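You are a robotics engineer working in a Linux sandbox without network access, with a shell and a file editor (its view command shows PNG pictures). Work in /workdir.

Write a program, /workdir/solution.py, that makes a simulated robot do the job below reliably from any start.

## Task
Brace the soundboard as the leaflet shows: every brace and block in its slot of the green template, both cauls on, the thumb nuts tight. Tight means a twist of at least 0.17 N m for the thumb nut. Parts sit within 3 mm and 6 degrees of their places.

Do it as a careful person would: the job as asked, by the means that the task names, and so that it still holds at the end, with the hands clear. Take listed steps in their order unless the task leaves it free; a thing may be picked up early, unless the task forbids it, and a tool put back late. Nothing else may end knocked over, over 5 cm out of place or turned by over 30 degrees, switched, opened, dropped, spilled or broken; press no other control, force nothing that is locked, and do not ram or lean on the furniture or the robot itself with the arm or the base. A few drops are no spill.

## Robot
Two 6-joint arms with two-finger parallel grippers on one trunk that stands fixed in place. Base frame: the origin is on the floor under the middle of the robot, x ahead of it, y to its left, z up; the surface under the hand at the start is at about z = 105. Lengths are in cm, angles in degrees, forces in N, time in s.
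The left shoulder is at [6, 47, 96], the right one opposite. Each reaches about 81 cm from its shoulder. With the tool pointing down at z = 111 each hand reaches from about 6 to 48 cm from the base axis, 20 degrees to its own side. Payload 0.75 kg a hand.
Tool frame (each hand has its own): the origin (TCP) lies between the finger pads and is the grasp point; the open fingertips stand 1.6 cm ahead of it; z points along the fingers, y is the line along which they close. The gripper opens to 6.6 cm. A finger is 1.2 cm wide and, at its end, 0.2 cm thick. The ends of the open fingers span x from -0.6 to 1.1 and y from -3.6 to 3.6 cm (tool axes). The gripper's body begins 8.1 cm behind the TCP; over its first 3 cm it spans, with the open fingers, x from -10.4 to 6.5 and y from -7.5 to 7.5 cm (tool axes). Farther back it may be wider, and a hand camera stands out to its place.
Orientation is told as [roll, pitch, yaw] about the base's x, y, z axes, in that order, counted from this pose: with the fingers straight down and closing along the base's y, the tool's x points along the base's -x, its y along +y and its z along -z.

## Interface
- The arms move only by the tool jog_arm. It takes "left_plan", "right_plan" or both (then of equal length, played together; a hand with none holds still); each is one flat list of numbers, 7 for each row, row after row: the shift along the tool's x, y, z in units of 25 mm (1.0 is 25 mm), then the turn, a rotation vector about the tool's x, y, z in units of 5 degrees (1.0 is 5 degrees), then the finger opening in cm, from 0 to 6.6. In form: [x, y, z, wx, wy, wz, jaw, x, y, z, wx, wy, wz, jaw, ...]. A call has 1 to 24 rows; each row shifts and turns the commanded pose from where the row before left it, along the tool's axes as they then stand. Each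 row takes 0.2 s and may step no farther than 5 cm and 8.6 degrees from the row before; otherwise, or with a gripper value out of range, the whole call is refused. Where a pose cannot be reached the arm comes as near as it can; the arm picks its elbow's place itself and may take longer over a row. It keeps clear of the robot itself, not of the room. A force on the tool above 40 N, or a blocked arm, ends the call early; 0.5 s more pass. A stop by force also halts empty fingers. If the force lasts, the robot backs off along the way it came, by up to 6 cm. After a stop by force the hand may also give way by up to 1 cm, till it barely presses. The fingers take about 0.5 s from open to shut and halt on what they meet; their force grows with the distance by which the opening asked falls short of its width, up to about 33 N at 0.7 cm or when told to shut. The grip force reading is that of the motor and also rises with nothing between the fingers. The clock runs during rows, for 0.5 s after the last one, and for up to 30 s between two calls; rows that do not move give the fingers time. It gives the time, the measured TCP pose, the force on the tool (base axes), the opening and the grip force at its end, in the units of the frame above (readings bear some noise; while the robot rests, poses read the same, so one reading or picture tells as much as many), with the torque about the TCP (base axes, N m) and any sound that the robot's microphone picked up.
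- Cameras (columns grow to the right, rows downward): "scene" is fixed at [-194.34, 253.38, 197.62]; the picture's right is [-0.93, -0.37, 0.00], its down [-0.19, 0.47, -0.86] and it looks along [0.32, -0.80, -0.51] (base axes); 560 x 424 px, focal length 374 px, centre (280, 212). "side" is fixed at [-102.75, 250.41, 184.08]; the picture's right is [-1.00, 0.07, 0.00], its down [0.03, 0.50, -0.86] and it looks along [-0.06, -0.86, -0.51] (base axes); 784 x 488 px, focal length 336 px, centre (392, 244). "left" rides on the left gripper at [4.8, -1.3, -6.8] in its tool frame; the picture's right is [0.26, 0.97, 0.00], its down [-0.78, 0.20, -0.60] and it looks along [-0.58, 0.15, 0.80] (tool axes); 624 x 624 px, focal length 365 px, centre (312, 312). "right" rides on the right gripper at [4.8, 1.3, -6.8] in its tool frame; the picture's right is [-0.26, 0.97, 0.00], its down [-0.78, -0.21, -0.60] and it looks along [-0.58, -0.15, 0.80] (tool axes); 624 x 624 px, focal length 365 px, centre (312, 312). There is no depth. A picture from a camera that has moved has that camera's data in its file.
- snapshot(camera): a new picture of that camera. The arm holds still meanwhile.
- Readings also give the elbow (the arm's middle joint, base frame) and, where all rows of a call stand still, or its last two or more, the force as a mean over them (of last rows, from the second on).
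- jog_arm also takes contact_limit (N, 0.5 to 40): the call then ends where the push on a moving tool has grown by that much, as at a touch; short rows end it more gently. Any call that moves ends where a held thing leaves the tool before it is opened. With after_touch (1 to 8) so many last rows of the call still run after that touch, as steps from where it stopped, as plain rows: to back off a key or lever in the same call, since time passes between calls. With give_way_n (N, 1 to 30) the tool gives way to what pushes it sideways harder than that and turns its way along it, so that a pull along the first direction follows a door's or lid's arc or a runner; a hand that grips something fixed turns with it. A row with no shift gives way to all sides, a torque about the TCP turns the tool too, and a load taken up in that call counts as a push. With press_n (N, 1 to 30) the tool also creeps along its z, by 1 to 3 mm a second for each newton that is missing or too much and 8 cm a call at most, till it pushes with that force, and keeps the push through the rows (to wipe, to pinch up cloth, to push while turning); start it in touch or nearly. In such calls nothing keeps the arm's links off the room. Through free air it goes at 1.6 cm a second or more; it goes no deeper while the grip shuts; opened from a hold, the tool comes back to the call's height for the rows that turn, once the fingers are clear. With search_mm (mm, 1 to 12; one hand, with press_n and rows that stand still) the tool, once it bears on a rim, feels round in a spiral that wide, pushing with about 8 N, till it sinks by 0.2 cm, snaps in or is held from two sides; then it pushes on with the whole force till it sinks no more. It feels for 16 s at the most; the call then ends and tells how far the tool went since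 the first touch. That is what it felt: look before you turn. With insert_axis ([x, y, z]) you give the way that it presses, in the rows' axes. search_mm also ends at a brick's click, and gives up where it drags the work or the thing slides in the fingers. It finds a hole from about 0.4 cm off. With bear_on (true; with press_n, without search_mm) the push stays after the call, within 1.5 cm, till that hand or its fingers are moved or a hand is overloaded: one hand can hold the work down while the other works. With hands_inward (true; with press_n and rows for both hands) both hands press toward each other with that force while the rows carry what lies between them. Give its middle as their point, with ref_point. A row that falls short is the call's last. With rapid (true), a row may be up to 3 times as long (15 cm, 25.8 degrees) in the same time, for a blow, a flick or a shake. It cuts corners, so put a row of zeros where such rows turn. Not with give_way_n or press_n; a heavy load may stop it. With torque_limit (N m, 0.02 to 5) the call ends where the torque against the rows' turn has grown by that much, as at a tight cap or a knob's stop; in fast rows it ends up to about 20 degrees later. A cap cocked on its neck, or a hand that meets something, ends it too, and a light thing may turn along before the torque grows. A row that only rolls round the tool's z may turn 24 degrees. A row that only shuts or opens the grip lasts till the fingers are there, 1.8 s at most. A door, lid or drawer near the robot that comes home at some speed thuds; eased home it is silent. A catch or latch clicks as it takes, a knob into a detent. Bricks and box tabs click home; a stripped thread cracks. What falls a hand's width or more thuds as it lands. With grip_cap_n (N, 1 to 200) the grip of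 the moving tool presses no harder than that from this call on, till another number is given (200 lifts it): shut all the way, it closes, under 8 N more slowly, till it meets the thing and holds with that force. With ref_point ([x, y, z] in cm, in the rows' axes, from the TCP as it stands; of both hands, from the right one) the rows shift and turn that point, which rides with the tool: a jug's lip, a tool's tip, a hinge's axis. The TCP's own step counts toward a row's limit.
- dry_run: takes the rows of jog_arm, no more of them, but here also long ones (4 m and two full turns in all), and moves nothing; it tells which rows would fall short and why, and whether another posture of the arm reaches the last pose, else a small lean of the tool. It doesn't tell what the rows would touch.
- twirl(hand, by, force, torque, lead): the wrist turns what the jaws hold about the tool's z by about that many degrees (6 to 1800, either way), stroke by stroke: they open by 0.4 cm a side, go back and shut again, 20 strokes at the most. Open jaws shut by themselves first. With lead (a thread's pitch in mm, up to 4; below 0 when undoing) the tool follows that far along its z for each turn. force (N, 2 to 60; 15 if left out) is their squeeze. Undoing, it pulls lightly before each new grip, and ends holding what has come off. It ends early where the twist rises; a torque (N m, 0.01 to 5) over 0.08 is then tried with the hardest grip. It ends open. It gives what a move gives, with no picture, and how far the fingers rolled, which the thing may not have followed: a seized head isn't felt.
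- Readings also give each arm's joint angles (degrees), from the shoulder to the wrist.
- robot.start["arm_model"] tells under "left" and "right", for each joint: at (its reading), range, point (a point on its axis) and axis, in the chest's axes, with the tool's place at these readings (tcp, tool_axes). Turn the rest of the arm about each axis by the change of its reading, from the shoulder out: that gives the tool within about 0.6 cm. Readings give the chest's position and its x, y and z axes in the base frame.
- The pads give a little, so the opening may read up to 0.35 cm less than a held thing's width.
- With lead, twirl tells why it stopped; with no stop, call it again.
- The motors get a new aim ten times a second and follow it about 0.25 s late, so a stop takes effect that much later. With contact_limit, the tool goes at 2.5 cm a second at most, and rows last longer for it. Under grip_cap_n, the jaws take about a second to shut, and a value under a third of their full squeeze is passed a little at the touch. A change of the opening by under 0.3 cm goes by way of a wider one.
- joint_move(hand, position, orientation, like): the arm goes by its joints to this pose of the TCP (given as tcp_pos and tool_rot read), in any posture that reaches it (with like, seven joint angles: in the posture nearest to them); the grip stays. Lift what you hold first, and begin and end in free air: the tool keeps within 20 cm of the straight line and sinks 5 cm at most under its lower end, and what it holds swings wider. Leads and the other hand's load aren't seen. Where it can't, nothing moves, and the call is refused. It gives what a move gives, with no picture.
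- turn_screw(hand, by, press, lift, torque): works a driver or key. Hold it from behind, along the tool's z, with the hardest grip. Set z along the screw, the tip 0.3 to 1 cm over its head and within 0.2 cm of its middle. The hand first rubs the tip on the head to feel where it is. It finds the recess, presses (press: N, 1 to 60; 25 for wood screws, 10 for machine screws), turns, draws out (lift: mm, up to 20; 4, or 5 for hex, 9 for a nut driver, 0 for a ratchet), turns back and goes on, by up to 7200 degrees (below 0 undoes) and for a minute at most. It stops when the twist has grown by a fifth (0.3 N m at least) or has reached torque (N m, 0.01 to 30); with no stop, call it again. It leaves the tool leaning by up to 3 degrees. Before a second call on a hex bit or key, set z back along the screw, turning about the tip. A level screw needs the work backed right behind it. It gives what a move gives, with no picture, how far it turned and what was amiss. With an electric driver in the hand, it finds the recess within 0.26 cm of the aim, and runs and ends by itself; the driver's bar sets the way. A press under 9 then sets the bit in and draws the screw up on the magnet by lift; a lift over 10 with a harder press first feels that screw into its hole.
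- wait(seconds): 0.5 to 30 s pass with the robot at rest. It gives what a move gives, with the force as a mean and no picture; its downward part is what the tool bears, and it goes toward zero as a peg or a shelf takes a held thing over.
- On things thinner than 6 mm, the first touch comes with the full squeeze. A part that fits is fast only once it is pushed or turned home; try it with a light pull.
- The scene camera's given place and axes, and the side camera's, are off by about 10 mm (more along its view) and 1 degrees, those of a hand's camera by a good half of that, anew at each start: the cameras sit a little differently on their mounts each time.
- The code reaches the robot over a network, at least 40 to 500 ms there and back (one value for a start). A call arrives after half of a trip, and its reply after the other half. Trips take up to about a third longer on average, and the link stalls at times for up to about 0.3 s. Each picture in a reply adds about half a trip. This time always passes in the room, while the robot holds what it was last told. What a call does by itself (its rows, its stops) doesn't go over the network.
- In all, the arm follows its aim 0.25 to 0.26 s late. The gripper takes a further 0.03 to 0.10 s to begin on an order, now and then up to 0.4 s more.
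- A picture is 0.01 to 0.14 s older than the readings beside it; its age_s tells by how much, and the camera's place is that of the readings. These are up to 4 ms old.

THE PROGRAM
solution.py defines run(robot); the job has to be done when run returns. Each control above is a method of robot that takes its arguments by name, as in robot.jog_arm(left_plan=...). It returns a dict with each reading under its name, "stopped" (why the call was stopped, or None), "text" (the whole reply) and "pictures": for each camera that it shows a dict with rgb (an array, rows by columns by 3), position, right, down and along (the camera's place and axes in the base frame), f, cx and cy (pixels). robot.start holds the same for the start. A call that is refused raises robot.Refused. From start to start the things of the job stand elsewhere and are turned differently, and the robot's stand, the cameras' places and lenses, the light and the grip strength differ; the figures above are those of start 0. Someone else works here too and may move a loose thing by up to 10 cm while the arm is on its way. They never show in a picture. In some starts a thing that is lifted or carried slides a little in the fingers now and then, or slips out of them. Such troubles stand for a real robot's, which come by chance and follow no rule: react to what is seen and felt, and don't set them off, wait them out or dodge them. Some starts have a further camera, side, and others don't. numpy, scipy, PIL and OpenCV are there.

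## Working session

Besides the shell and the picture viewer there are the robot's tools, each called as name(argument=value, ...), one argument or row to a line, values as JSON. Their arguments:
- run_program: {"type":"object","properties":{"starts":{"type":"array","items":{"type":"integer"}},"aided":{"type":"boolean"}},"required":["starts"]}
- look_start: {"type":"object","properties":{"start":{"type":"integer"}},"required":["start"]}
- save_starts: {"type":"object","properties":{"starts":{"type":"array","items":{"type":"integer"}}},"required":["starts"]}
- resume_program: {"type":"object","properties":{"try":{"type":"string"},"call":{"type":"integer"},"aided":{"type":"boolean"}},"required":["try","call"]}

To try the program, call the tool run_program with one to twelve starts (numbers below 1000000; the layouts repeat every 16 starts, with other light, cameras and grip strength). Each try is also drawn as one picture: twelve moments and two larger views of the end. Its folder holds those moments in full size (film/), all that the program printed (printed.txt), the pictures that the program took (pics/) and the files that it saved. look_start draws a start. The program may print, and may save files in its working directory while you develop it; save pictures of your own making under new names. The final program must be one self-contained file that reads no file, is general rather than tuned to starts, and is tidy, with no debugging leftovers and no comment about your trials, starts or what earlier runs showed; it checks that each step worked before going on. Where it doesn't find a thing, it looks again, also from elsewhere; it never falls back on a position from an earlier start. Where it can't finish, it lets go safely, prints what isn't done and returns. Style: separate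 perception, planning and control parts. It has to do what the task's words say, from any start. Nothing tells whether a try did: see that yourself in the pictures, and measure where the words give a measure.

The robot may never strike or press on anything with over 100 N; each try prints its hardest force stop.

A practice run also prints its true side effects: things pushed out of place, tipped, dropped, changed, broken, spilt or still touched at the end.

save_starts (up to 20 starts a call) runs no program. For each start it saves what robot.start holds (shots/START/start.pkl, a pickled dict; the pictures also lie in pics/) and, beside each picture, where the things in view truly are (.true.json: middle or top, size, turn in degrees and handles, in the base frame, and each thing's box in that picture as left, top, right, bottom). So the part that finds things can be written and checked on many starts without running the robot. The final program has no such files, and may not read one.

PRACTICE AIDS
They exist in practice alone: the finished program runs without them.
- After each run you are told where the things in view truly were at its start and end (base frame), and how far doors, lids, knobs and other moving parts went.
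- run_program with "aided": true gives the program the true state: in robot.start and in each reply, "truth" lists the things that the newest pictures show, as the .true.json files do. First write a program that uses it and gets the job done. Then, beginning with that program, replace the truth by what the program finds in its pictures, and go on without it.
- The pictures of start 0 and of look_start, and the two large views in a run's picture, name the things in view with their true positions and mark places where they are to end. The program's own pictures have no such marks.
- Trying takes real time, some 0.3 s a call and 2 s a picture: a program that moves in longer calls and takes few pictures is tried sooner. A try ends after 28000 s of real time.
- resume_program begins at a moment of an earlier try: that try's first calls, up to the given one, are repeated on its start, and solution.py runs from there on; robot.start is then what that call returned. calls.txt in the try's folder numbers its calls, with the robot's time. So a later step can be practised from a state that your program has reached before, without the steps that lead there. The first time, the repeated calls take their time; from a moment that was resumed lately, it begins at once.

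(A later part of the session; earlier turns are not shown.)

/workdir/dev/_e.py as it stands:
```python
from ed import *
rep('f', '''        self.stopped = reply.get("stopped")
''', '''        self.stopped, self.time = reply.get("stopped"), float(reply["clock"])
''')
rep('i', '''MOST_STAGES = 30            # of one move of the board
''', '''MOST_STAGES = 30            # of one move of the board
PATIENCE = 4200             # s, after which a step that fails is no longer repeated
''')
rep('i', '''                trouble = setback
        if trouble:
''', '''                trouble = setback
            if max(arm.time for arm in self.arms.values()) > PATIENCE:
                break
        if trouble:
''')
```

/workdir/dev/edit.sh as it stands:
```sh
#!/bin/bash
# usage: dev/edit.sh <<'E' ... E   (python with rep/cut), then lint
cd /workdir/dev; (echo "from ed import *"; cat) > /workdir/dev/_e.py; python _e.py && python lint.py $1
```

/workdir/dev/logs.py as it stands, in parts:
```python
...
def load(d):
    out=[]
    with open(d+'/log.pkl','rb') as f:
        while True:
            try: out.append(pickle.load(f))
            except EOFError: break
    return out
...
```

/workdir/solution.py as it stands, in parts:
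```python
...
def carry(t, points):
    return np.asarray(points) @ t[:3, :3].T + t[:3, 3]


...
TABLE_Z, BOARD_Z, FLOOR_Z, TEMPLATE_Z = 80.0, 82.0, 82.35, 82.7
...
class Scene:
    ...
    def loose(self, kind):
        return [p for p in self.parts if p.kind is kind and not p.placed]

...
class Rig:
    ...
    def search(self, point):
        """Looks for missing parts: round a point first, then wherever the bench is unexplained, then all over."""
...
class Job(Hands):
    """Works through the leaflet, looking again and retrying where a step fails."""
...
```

```bash
cd /workdir; cp solution.py dev/solution_wave043.py; nproc; for d in runs/043_start14[79] runs/043_start154 runs/043_start148; do ls -l --time-style=full-iso $d/pics | awk 'NR>1{print $7}' | sort | sed -n '1p;$p' | xargs echo $d; ls $d/pics | wc -l; done; ls runs/043_start149/film | tail -3; grep -n "to be seen" -B22 src/i_job.py src/h_hands.py src/g_rig.py | cut -c1-170 | head -60; grep -n "def stray_guesses" -A45 src/d_scene.py | cut -c1-170; grep -n "def search\|def find_lost\|def seek" src/*.py
```

```text
2
runs/043_start147 00:00:00.000000000 00:00:00.000000000
996
runs/043_start149 00:00:00.000000000 00:00:00.000000000
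612
runs/043_start154 00:00:00.000000000 00:00:00.000000000
338
runs/043_start148 00:00:00.000000000 00:00:00.000000000
296
09_1047s.png
10_1224s.png
11_1443s.png
src/i_job.py-54-
src/i_job.py-55-    def recover(self, trouble):
src/i_job.py-56-        """Gets the hands free and the knowledge of the scene right again."""
src/i_job.py-57-        lost = [part for part in map(self.back_off, sorted(SIDES, key=lambda side: side == self.steadying)) if part]
src/i_job.py-58-        lost += [trouble.part] if isinstance(trouble, Lost) else []
src/i_job.py-59-        self.scene.parts = [p for p in self.scene.parts if p not in lost]
src/i_job.py-60-        for side in SIDES:
src/i_job.py-61-            if self.loads[side]:
src/i_job.py-62-                self.set_aside(side)
src/i_job.py-63-        for part in lost:
src/i_job.py-64-            self.search(part.centre * (1, 1, 0) + TABLE_Z * UP)
src/i_job.py-65-        if not lost and self.scene.home is not None:
src/i_job.py-66-            self.scene.loosen_board(0.3, 1.0)
src/i_job.py-67-            self.sight_board_anew(min(SIDES, key=self.at_rest))
src/i_job.py-68-
src/i_job.py-69-    def choose(self, number, shunned):
src/i_job.py-70-        """The loose part that is easiest to bring to a place."""
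src/i_job.py-71-        kind, goals = PLACES[number][0], self.scene.board @ ways_to_lie(number)
src/i_job.py-72-        if not self.scene.loose(kind):
src/i_job.py-73-            self.search(carry(self.scene.home, (0, 35 if kind.family == "brace" else -35, TABLE_Z)))
src/i_job.py-74-        parts = self.scene.loose(kind)
src/i_job.py-75-        if not parts:
src/i_job.py:76:            raise Setback(f"no {kind.name} is to be seen")
--
src/g_rig.py-82-        """Finds the board, and learns from it and from the fingers where both hands truly are. Gives the pictures."""
src/g_rig.py-83-        scene = self.scene
src/g_rig.py-84-        for side in SIDES:
src/g_rig.py-85-            arm = self.arms[side]
src/g_rig.py-86-            self.glide(side, shifted(arm.tool, UP * max(1, 113 - arm.tool[2, 3])))
src/g_rig.py-87-            arm.anchor()
src/g_rig.py-88-        views = []
src/g_rig.py-89-        for side in SIDES:
src/g_rig.py-90-            s = SIGN[side]
src/g_rig.py-91-            self.glide(other(side), rest_pose(other(side)))
src/g_rig.py-92-            places = [(38, 14, -30, -10), (44, 8, -50, 5), (34, 24, -20, -5), (30, 4, -15, 0), (48, 20, -60, 10), (28, 30, -45, 10)]
src/g_rig.py-93-            for x, y, yaw, lean in places:
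src/g_rig.py-94-                self.glide(side, tool_pose((x, s * y, 112), s * yaw, lean))
src/g_rig.py-95-                view = self.arms[side].snapshot()
src/g_rig.py-96-                scene.locate(view)
src/g_rig.py-97-                scene.learn_tint(view)
src/g_rig.py-98-                scene.learn_fingers(view)
src/g_rig.py-99-                scene.learn_board(view)
src/g_rig.py-100-                views.append(view)
src/g_rig.py-101-                if scene.counts[side, "board"] >= 2:
src/g_rig.py-102-                    break
src/g_rig.py-103-            else:
src/g_rig.py:104:                raise Setback("the board isn't to be seen")
--
src/g_rig.py-220-        view = self.look_at(side, points, near, max(20, 1.15 * length), 35 if sides else 15, sides)
src/g_rig.py-221-        if part.on_bench and part in self.scene.learn_parts(view):
src/g_rig.py-222-            return
src/g_rig.py-223-        if part in self.scene.parts and self.scene.track(view, part):
src/g_rig.py-224-            if part.kind.notch:
src/g_rig.py-225-                part.notch_votes += notch_vote(view, part.kind, part.pose, self.scene.solids(part))
src/g_rig.py-226-            return
src/g_rig.py-227-        if part.on_bench:
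src/g_rig.py-228-            raise Lost(part)
src/g_rig.py-229-        self.scene.parts.remove(part)
src/g_rig.py-230-        found = self.search_board(part.kind, part.centre)
src/g_rig.py-231-        self.scene.parts.append(part)
src/c_parts.py:156:def search_part(kind, guess, view, freedoms, extents, solids=(), sunk=False):
src/e_planning.py:166:def search_carries(scene, relief, part, goals, rests, shunned, busy):
src/g_rig.py:171:    def search_board(self, kind, point):
src/g_rig.py:190:    def search(self, point):
```

View /workdir/runs/043_start149/film.png

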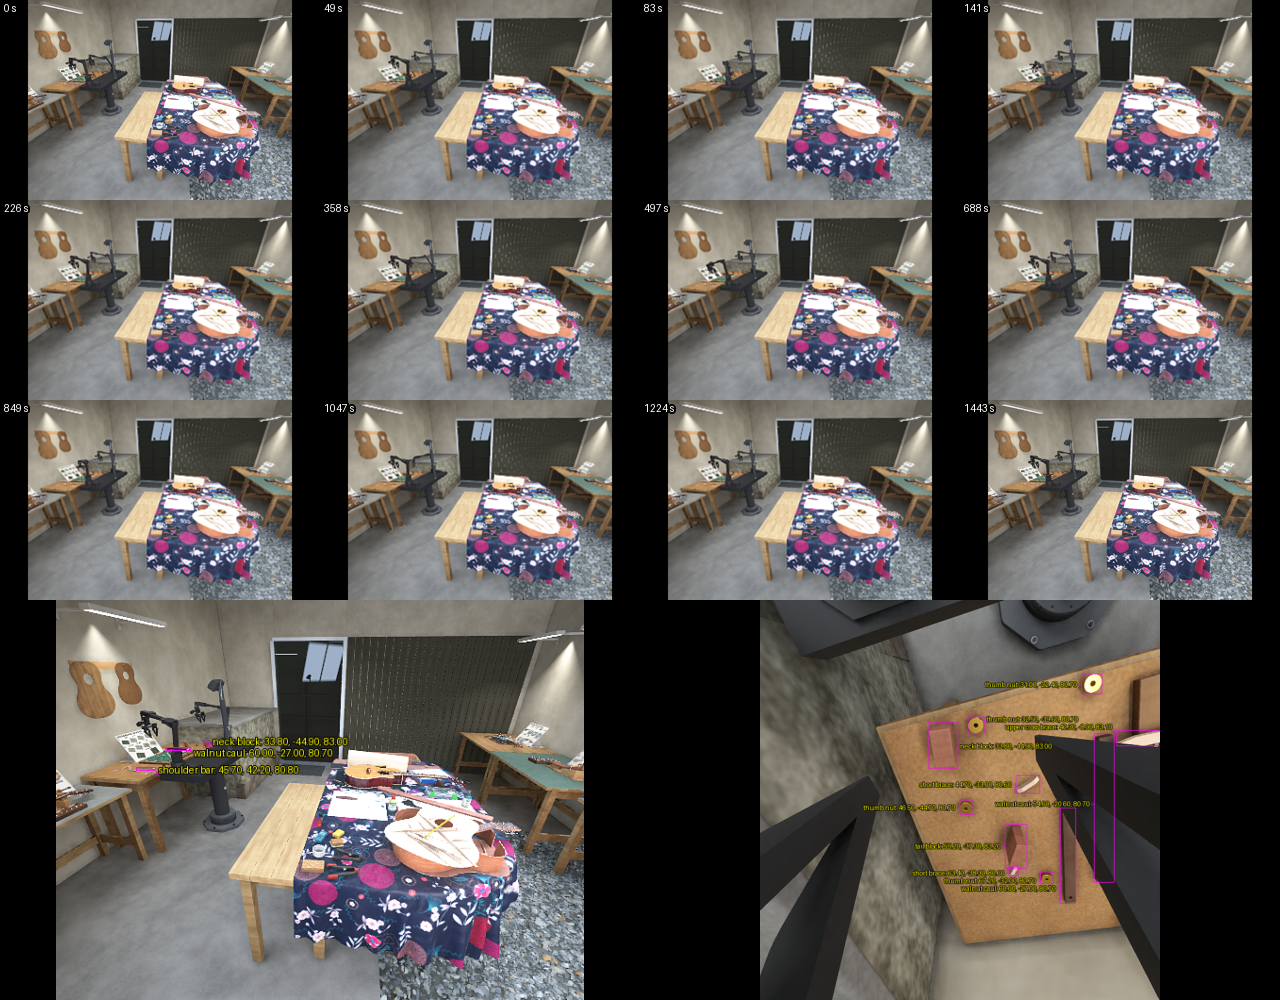

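View /workdir/runs/043_start147/film.png

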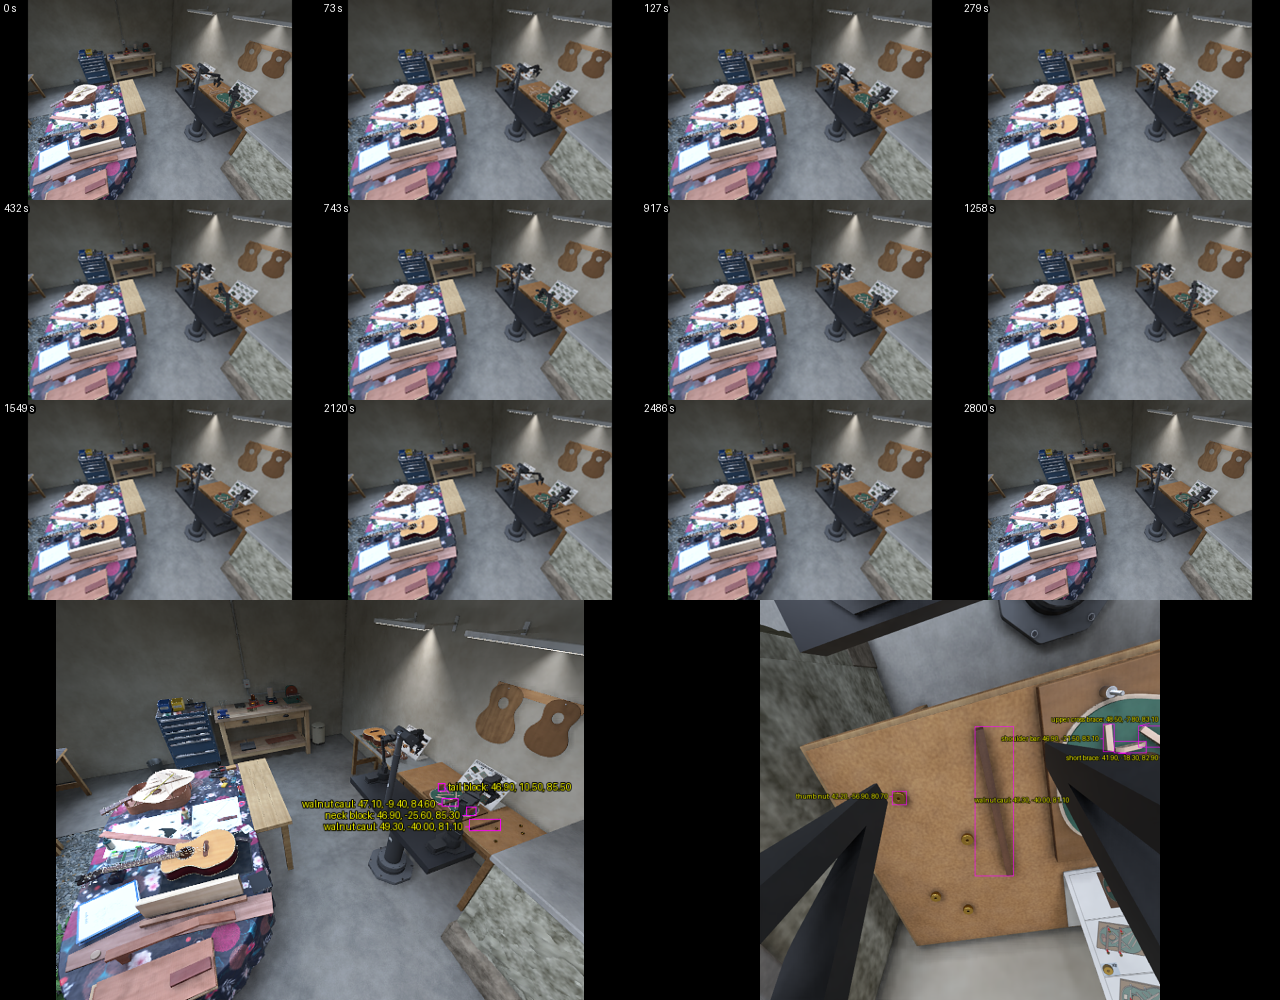

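```bash
cd /workdir; grep -n "def fill(" -A22 src/i_job.py | cut -c1-150; grep -n "class Hands" -A12 src/h_hands.py | cut -c1-120; grep -n "def __init__" -A12 src/g_rig.py | cut -c1-140
```

```text
196:    def fill(self, number):
197-        """Brings a place within reach and puts the right part into it, unless it is there."""
198-        shunned = []
199-        for _ in range(2):
200-            self.attempt(self.berth_for, number, tries=3)
201-            if self.scene.occupant(number) or self.attempt(self.advance, number, shunned, tries=6):
202-                return True
203-        return False
204-
205-    def draw_board(self):
206-        """Draws the board nearer, as far as it rests safely on the bench, so that the arms reach all its places."""
207-        return self.move_board(carry(self.scene.home, (-safe_pull(self.scene), 0, 0)))
208-
209-    def return_board(self):
210-        """Slides the board back to just short of where it was, clear of the leaflet."""
211-        return self.move_board(carry(self.scene.home, (-2.4, 0, 0)))
212-
213-    def berth_for(self, number):
214-        """Slides the board sideways, if a place is too far from both arms.
215-
216-        Only a caul takes the board sideways and keeps it straight, best the one ahead. Before the cauls' turn, one is borrowed.
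217-        """
218-        scene = self.scene
19:class Hands(Rig):
20-    """Takes parts up, sets them down and fits them into their places."""
21-
22-    def shut_on(self, side, part, grasp):
23-        """Lowers the open fingers round a part and shuts them. Gives the pose at which the tool was aimed."""
24-        arm = self.arms[side]
25-        rise = UP * (part.kind.size[2] - carry(grasp.tool, (PAD_X, 0, TIP_Z))[2] + 1.8)
26-        self.travel(side, shifted(part.pose @ grasp.tool, rise), grasp.opening)
27-        view = self.look(side)
28-        if not part.placed and not self.scene.track(view, part) and part.on_bench:
29-            raise Lost(part)
30-        tool = part.pose @ grasp.tool
31-        above = shifted(tool, 0.7 * rise)
24:    def __init__(self, robot):
25-        self.scene = Scene()
26-        self.calibration = self.scene.calibration
27-        self.arms = {side: Arm(robot, side, self.calibration) for side in SIDES}
28-        self.loads = dict.fromkeys(SIDES)
29-        self.steadying = None       # the hand that is holding a seated part still
30-
31-    def other_arm(self, side):
32-        return arm_solids(self.calibration, other(side), self.arms[other(side)].joints)
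33-
34-    def travel(self, side, goal, jaw=None, make_room=True):
35-        """Takes the tool, and what it holds, to a pose by a clear route."""
36-        arm, load, gap = self.arms[side], self.loads[side], self.arms[side].gap
```

```bash
cd /workdir; dev/edit.sh <<'E' | tail -1
rep('i', '''        if not self.scene.loose(kind):
            self.search(carry(self.scene.home, (0, 35 if kind.family == "brace" else -35, TABLE_Z)))
        parts = self.scene.loose(kind)
''', '''        if not self.scene.loose(kind) and self.vain_searches < MOST_SEARCHES:
            self.search(carry(self.scene.home, (0, 35 if kind.family == "brace" else -35, TABLE_Z)))
        parts = self.scene.loose(kind)
        self.vain_searches = 0 if parts else self.vain_searches + 1
''')
rep('i', '''MOST_STAGES = 30            # of one move of the board
''', '''MOST_STAGES = 30            # of one move of the board
MOST_SEARCHES = 4           # of the whole bench, for one missing part
''')
rep('i', '''where a step fails."""

''', '''where a step fails."""

    vain_searches = 0

''')
E
python dev/build.py solution.py; diff dev/solution_wave043.py solution.py; python -c "
import pickle,glob,solution
class R: start=pickle.load(open(sorted(glob.glob('shots/*/start.pkl'))[0],'rb'))
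print(solution.Job(R()).vain_searches, solution.MOST_SEARCHES)"
```

```text
ok
undefined set()
unused {'__post_init__'}
3036 lines; longest 145
2719a2720
> MOST_SEARCHES = 4           # of the whole bench, for one missing part
2726a2728,2729
>     vain_searches = 0
> 
2781c2784
<         if not self.scene.loose(kind):
---
>         if not self.scene.loose(kind) and self.vain_searches < MOST_SEARCHES:
2783a2787
>         self.vain_searches = 0 if parts else self.vain_searches + 1
0 4
```

run_program(
  starts=[156,157,158,159],
)

```text
start 156: the program ran to its end; ended at 2168 s after 1139 calls; force stops 0; side effects: none; picture: runs/044_start156/film.png
truly, at the start (base frame, cm): lower cross brace middle [53.3, 25.0, 80.8], turned 4.0 degrees; upper cross brace middle [52.4, 30.5, 80.8], turned -3.0 degrees; long tone bar middle [48.9, 49.7, 80.6], turned -108.0 degrees; short tone bar middle [35.2, 48.9, 80.6], turned 59.0 degrees; shoulder bar middle [46.9, 34.8, 80.8], turned -179.0 degrees; finger brace middle [71.7, 30.7, 80.6], turned -15.0 degrees; short brace middle [42.8, 53.6, 80.6], turned 42.0 degrees; neck block middle [34.3, -57.1, 83.0], turned -129.0 degrees; tail block middle [73.3, -39.4, 83.2], turned -26.0 degrees; walnut caul middle [50.3, -29.2, 80.7], turned 0.0 degrees; walnut caul middle [47.1, -34.0, 80.7], turned 3.0 degrees; thumb nut middle [56.4, -45.1, 80.7], turned -49.0 degrees; thumb nut middle [73.1, -29.1, 80.7], turned -58.0 degrees; bracing board middle [50.0, -3.0, 83.3], turned -90.0 degrees
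truly, at the end (base frame, cm): lower cross brace middle [45.0, -1.9, 83.1], turned -45.0 degrees; upper cross brace middle [48.9, -2.7, 83.1], turned -135.0 degrees; long tone bar middle [45.9, 6.5, 82.9], turned 159.0 degrees; short tone bar middle [49.4, 10.0, 82.9], turned -21.0 degrees; shoulder bar middle [47.3, -16.5, 83.1], turned -180.0 degrees; finger brace middle [53.7, -4.3, 82.9], turned -45.0 degrees; short brace middle [56.5, 0.0, 82.9], turned 135.0 degrees; short brace middle [52.3, -13.3, 82.9], turned 90.0 degrees; finger brace middle [40.9, -4.3, 82.9], turned 46.0 degrees; short brace middle [42.3, -13.2, 82.9], turned 90.0 degrees; short brace middle [38.1, 0.0, 82.9], turned 45.0 degrees; neck block middle [47.3, -20.5, 85.3], turned -90.0 degrees; tail block middle [47.2, 15.6, 85.5], turned 90.0 degrees; walnut caul middle [47.3, -16.3, 84.6], turned 0.0 degrees; walnut caul middle [47.2, -4.2, 84.6], turned 0.0 degrees; thumb nut middle [33.6, -16.5, 86.0], turned -100.0 degrees
Setback: the finger brace isn't where it was
Setback: the finger brace didn't go into its place
Setback: the short brace has caught on something
The soundboard is braced.

start 157: the program ran to its end; ended at 2083 s after 1020 calls; force stops 0; side effects: none; picture: runs/044_start157/film.png
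truly, at the start (base frame, cm): lower cross brace middle [50.7, 37.5, 80.8], turned -4.0 degrees; upper cross brace middle [65.0, 48.2, 80.8], turned -173.0 degrees; long tone bar middle [41.9, 46.4, 80.6], turned -2.0 degrees; short tone bar middle [69.3, 56.9, 80.6], turned -143.0 degrees; shoulder bar middle [42.9, 42.1, 80.8], turned 0.0 degrees; finger brace middle [31.1, 44.0, 80.6], turned -93.0 degrees; short brace middle [42.4, 55.7, 80.6], turned -129.0 degrees; finger brace middle [71.4, 33.2, 80.6], turned 157.0 degrees; short brace middle [71.3, -37.2, 80.6], turned -154.0 degrees; neck block middle [38.4, -31.8, 83.0], turned -85.0 degrees; tail block middle [68.0, -31.5, 83.2], turned 109.0 degrees; walnut caul middle [51.8, -18.9, 80.7], turned 1.0 degrees; walnut caul middle [56.7, -25.6, 80.7], turned -6.0 degrees; thumb nut middle [60.4, -33.1, 80.7], turned -80.0 degrees; bracing board middle [50.0, 7.0, 83.3], turned -90.0 degrees
truly, at the end (base frame, cm): lower cross brace middle [44.7, 7.1, 83.1], turned -45.0 degrees; upper cross brace middle [48.5, 6.4, 83.1], turned -135.0 degrees; long tone bar middle [45.6, 15.6, 82.9], turned -21.0 degrees; short tone bar middle [49.2, 19.0, 82.9], turned 159.0 degrees; shoulder bar middle [46.8, -7.4, 83.1], turned 0.0 degrees; finger brace middle [53.3, 4.8, 82.9], turned 135.0 degrees; short brace middle [56.1, 9.0, 82.9], turned 134.0 degrees; short brace middle [51.9, -4.3, 82.9], turned 90.0 degrees; finger brace middle [40.5, 4.8, 82.9], turned -135.0 degrees; short brace middle [37.8, 9.1, 82.9], turned 45.0 degrees; short brace middle [41.9, -4.2, 82.9], turned -90.0 degrees; neck block middle [46.8, -11.4, 85.3], turned -90.0 degrees; tail block middle [47.1, 24.6, 85.5], turned -90.0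 degrees; walnut caul middle [46.9, -7.4, 84.6], turned -1.0 degrees; walnut caul middle [46.9, 4.7, 84.6], turned 0.0 degrees; thumb nut middle [60.8, 4.7, 86.0], turned -80.0 degrees
Setback: the caul isn't where it was
The soundboard is braced.

start 158: the program ran to its end; ended at 1788 s after 1069 calls; force stops 0; side effects: none; picture: runs/044_start158/film.png
truly, at the start (base frame, cm): lower cross brace middle [48.0, 29.3, 80.8], turned 5.0 degrees; upper cross brace middle [49.0, 33.5, 80.8], turned 0.0 degrees; long tone bar middle [40.7, 53.7, 80.6], turned 161.0 degrees; short tone bar middle [70.8, 36.2, 80.6], turned 107.0 degrees; shoulder bar middle [42.0, 38.9, 80.8], turned 164.0 degrees; finger brace middle [62.1, 42.0, 80.6], turned -106.0 degrees; short brace middle [33.5, 45.8, 80.6], turned -6.0 degrees; short brace middle [30.1, -38.9, 80.6], turned -94.0 degrees; finger brace middle [71.6, 49.0, 80.6], turned 156.0 degrees; short brace middle [57.0, 42.0, 80.6], turned 96.0 degrees; short brace middle [58.7, -44.6, 80.6], turned 101.0 degrees; neck block middle [64.3, -39.1, 83.0], turned 12.0 degrees; tail block middle [38.9, -47.0, 83.2], turned -173.0 degrees; walnut caul middle [50.9, -25.8, 80.7], turned -3.0 degrees; walnut caul middle [59.0, -32.3, 80.7], turned -2.0 degrees; thumb nut middle [45.4, -50.2, 80.7], turned -5.0 degrees
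truly, at the end (base frame, cm): lower cross brace middle [44.1, 3.3, 83.1], turned -45.0 degrees; upper cross brace middle [48.0, 2.6, 83.1], turned -135.0 degrees; long tone bar middle [45.0, 11.8, 82.9], turned 159.0 degrees; short tone bar middle [48.7, 15.3, 82.9], turned 159.0 degrees; shoulder bar middle [46.3, -11.2, 83.1], turned 0.0 degrees; finger brace middle [52.7, 1.0, 82.9], turned 135.0 degrees; short brace middle [55.6, 5.2, 82.9], turned -45.0 degrees; short brace middle [51.3, -8.1, 82.9], turned -90.0 degrees; finger brace middle [40.1, 1.1, 82.9], turned 45.0 degrees; short brace middle [37.3, 5.3, 82.9], turned 45.0 degrees; short brace middle [41.3, -8.0, 82.9], turned -90.0 degrees; neck block middle [46.3, -15.2, 85.3], turned 90.0 degrees; tail block middle [46.5, 20.9, 85.5], turned -90.0 degrees; walnut caul middle [46.3, 1.0, 84.6], turned 0.0 degrees; walnut caul middle [46.2, -11.3, 84.6], turned 0.0 degrees; thumb nut middle [32.5, -11.1, 86.0], turned -7.0 degrees
The soundboard is braced.

start 159: the program ran to its end; ended at 1744 s after 986 calls; force stops 0; side effects: none; picture: runs/044_start159/film.png
truly, at the start (base frame, cm): lower cross brace middle [48.9, 24.6, 80.8], turned 4.0 degrees; upper cross brace middle [49.8, 28.1, 80.8], turned 1.0 degrees; long tone bar middle [40.5, 36.7, 80.6], turned -11.0 degrees; short tone bar middle [62.3, 48.8, 80.6], turned 158.0 degrees; shoulder bar middle [45.0, 42.8, 80.8], turned 1.0 degrees; short brace middle [70.4, 25.5, 80.6], turned 96.0 degrees; finger brace middle [30.5, 29.5, 80.6], turned 110.0 degrees; short brace middle [55.0, 33.0, 80.6], turned -41.0 degrees; neck block middle [46.2, -55.2, 83.0], turned 96.0 degrees; tail block middle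 [73.3, -38.4, 83.2], turned -147.0 degrees; walnut caul middle [47.6, -30.2, 80.7], turned 2.0 degrees; walnut caul middle [51.4, -38.8, 80.7], turned 9.0 degrees; thumb nut middle [35.7, -47.1, 80.7], turned -165.0 degrees; thumb nut middle [60.6, -48.7, 80.7], turned 53.0 degrees; thumb nut middle [67.9, -45.4, 80.7], turned -93.0 degrees; thumb nut middle [52.0, -52.8, 80.7], turned 83.0 degrees
truly, at the end (base frame, cm): lower cross brace middle [44.5, -1.4, 83.1], turned -45.0 degrees; upper cross brace middle [48.4, -2.1, 83.1], turned -135.0 degrees; long tone bar middle [45.5, 7.0, 82.9], turned -21.0 degrees; short tone bar middle [49.0, 10.5, 82.9], turned 159.0 degrees; shoulder bar middle [46.7, -15.9, 83.1], turned 0.0 degrees; finger brace middle [53.1, -3.7, 82.9], turned -45.0 degrees; short brace middle [41.7, -12.7, 82.9], turned 90.0 degrees; short brace middle [37.7, 0.5, 82.9], turned -135.0 degrees; finger brace middle [40.5, -3.7, 82.9], turned 45.0 degrees; short brace middle [56.0, 0.5, 82.9], turned -46.0 degrees; short brace middle [51.7, -12.8, 82.9], turned -90.0 degrees; neck block middle [46.7, -20.0, 85.3], turned 90.0 degrees; tail block middle [46.8, 16.2, 85.5], turned -90.0 degrees; walnut caul middle [46.6, -16.0, 84.6], turned 0.0 degrees; walnut caul middle [46.7, -3.8, 84.6], turned 0.0 degrees; thumb nut middle [33.0, -3.7, 86.0], turned -133.0 degrees
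The soundboard is braced.
```

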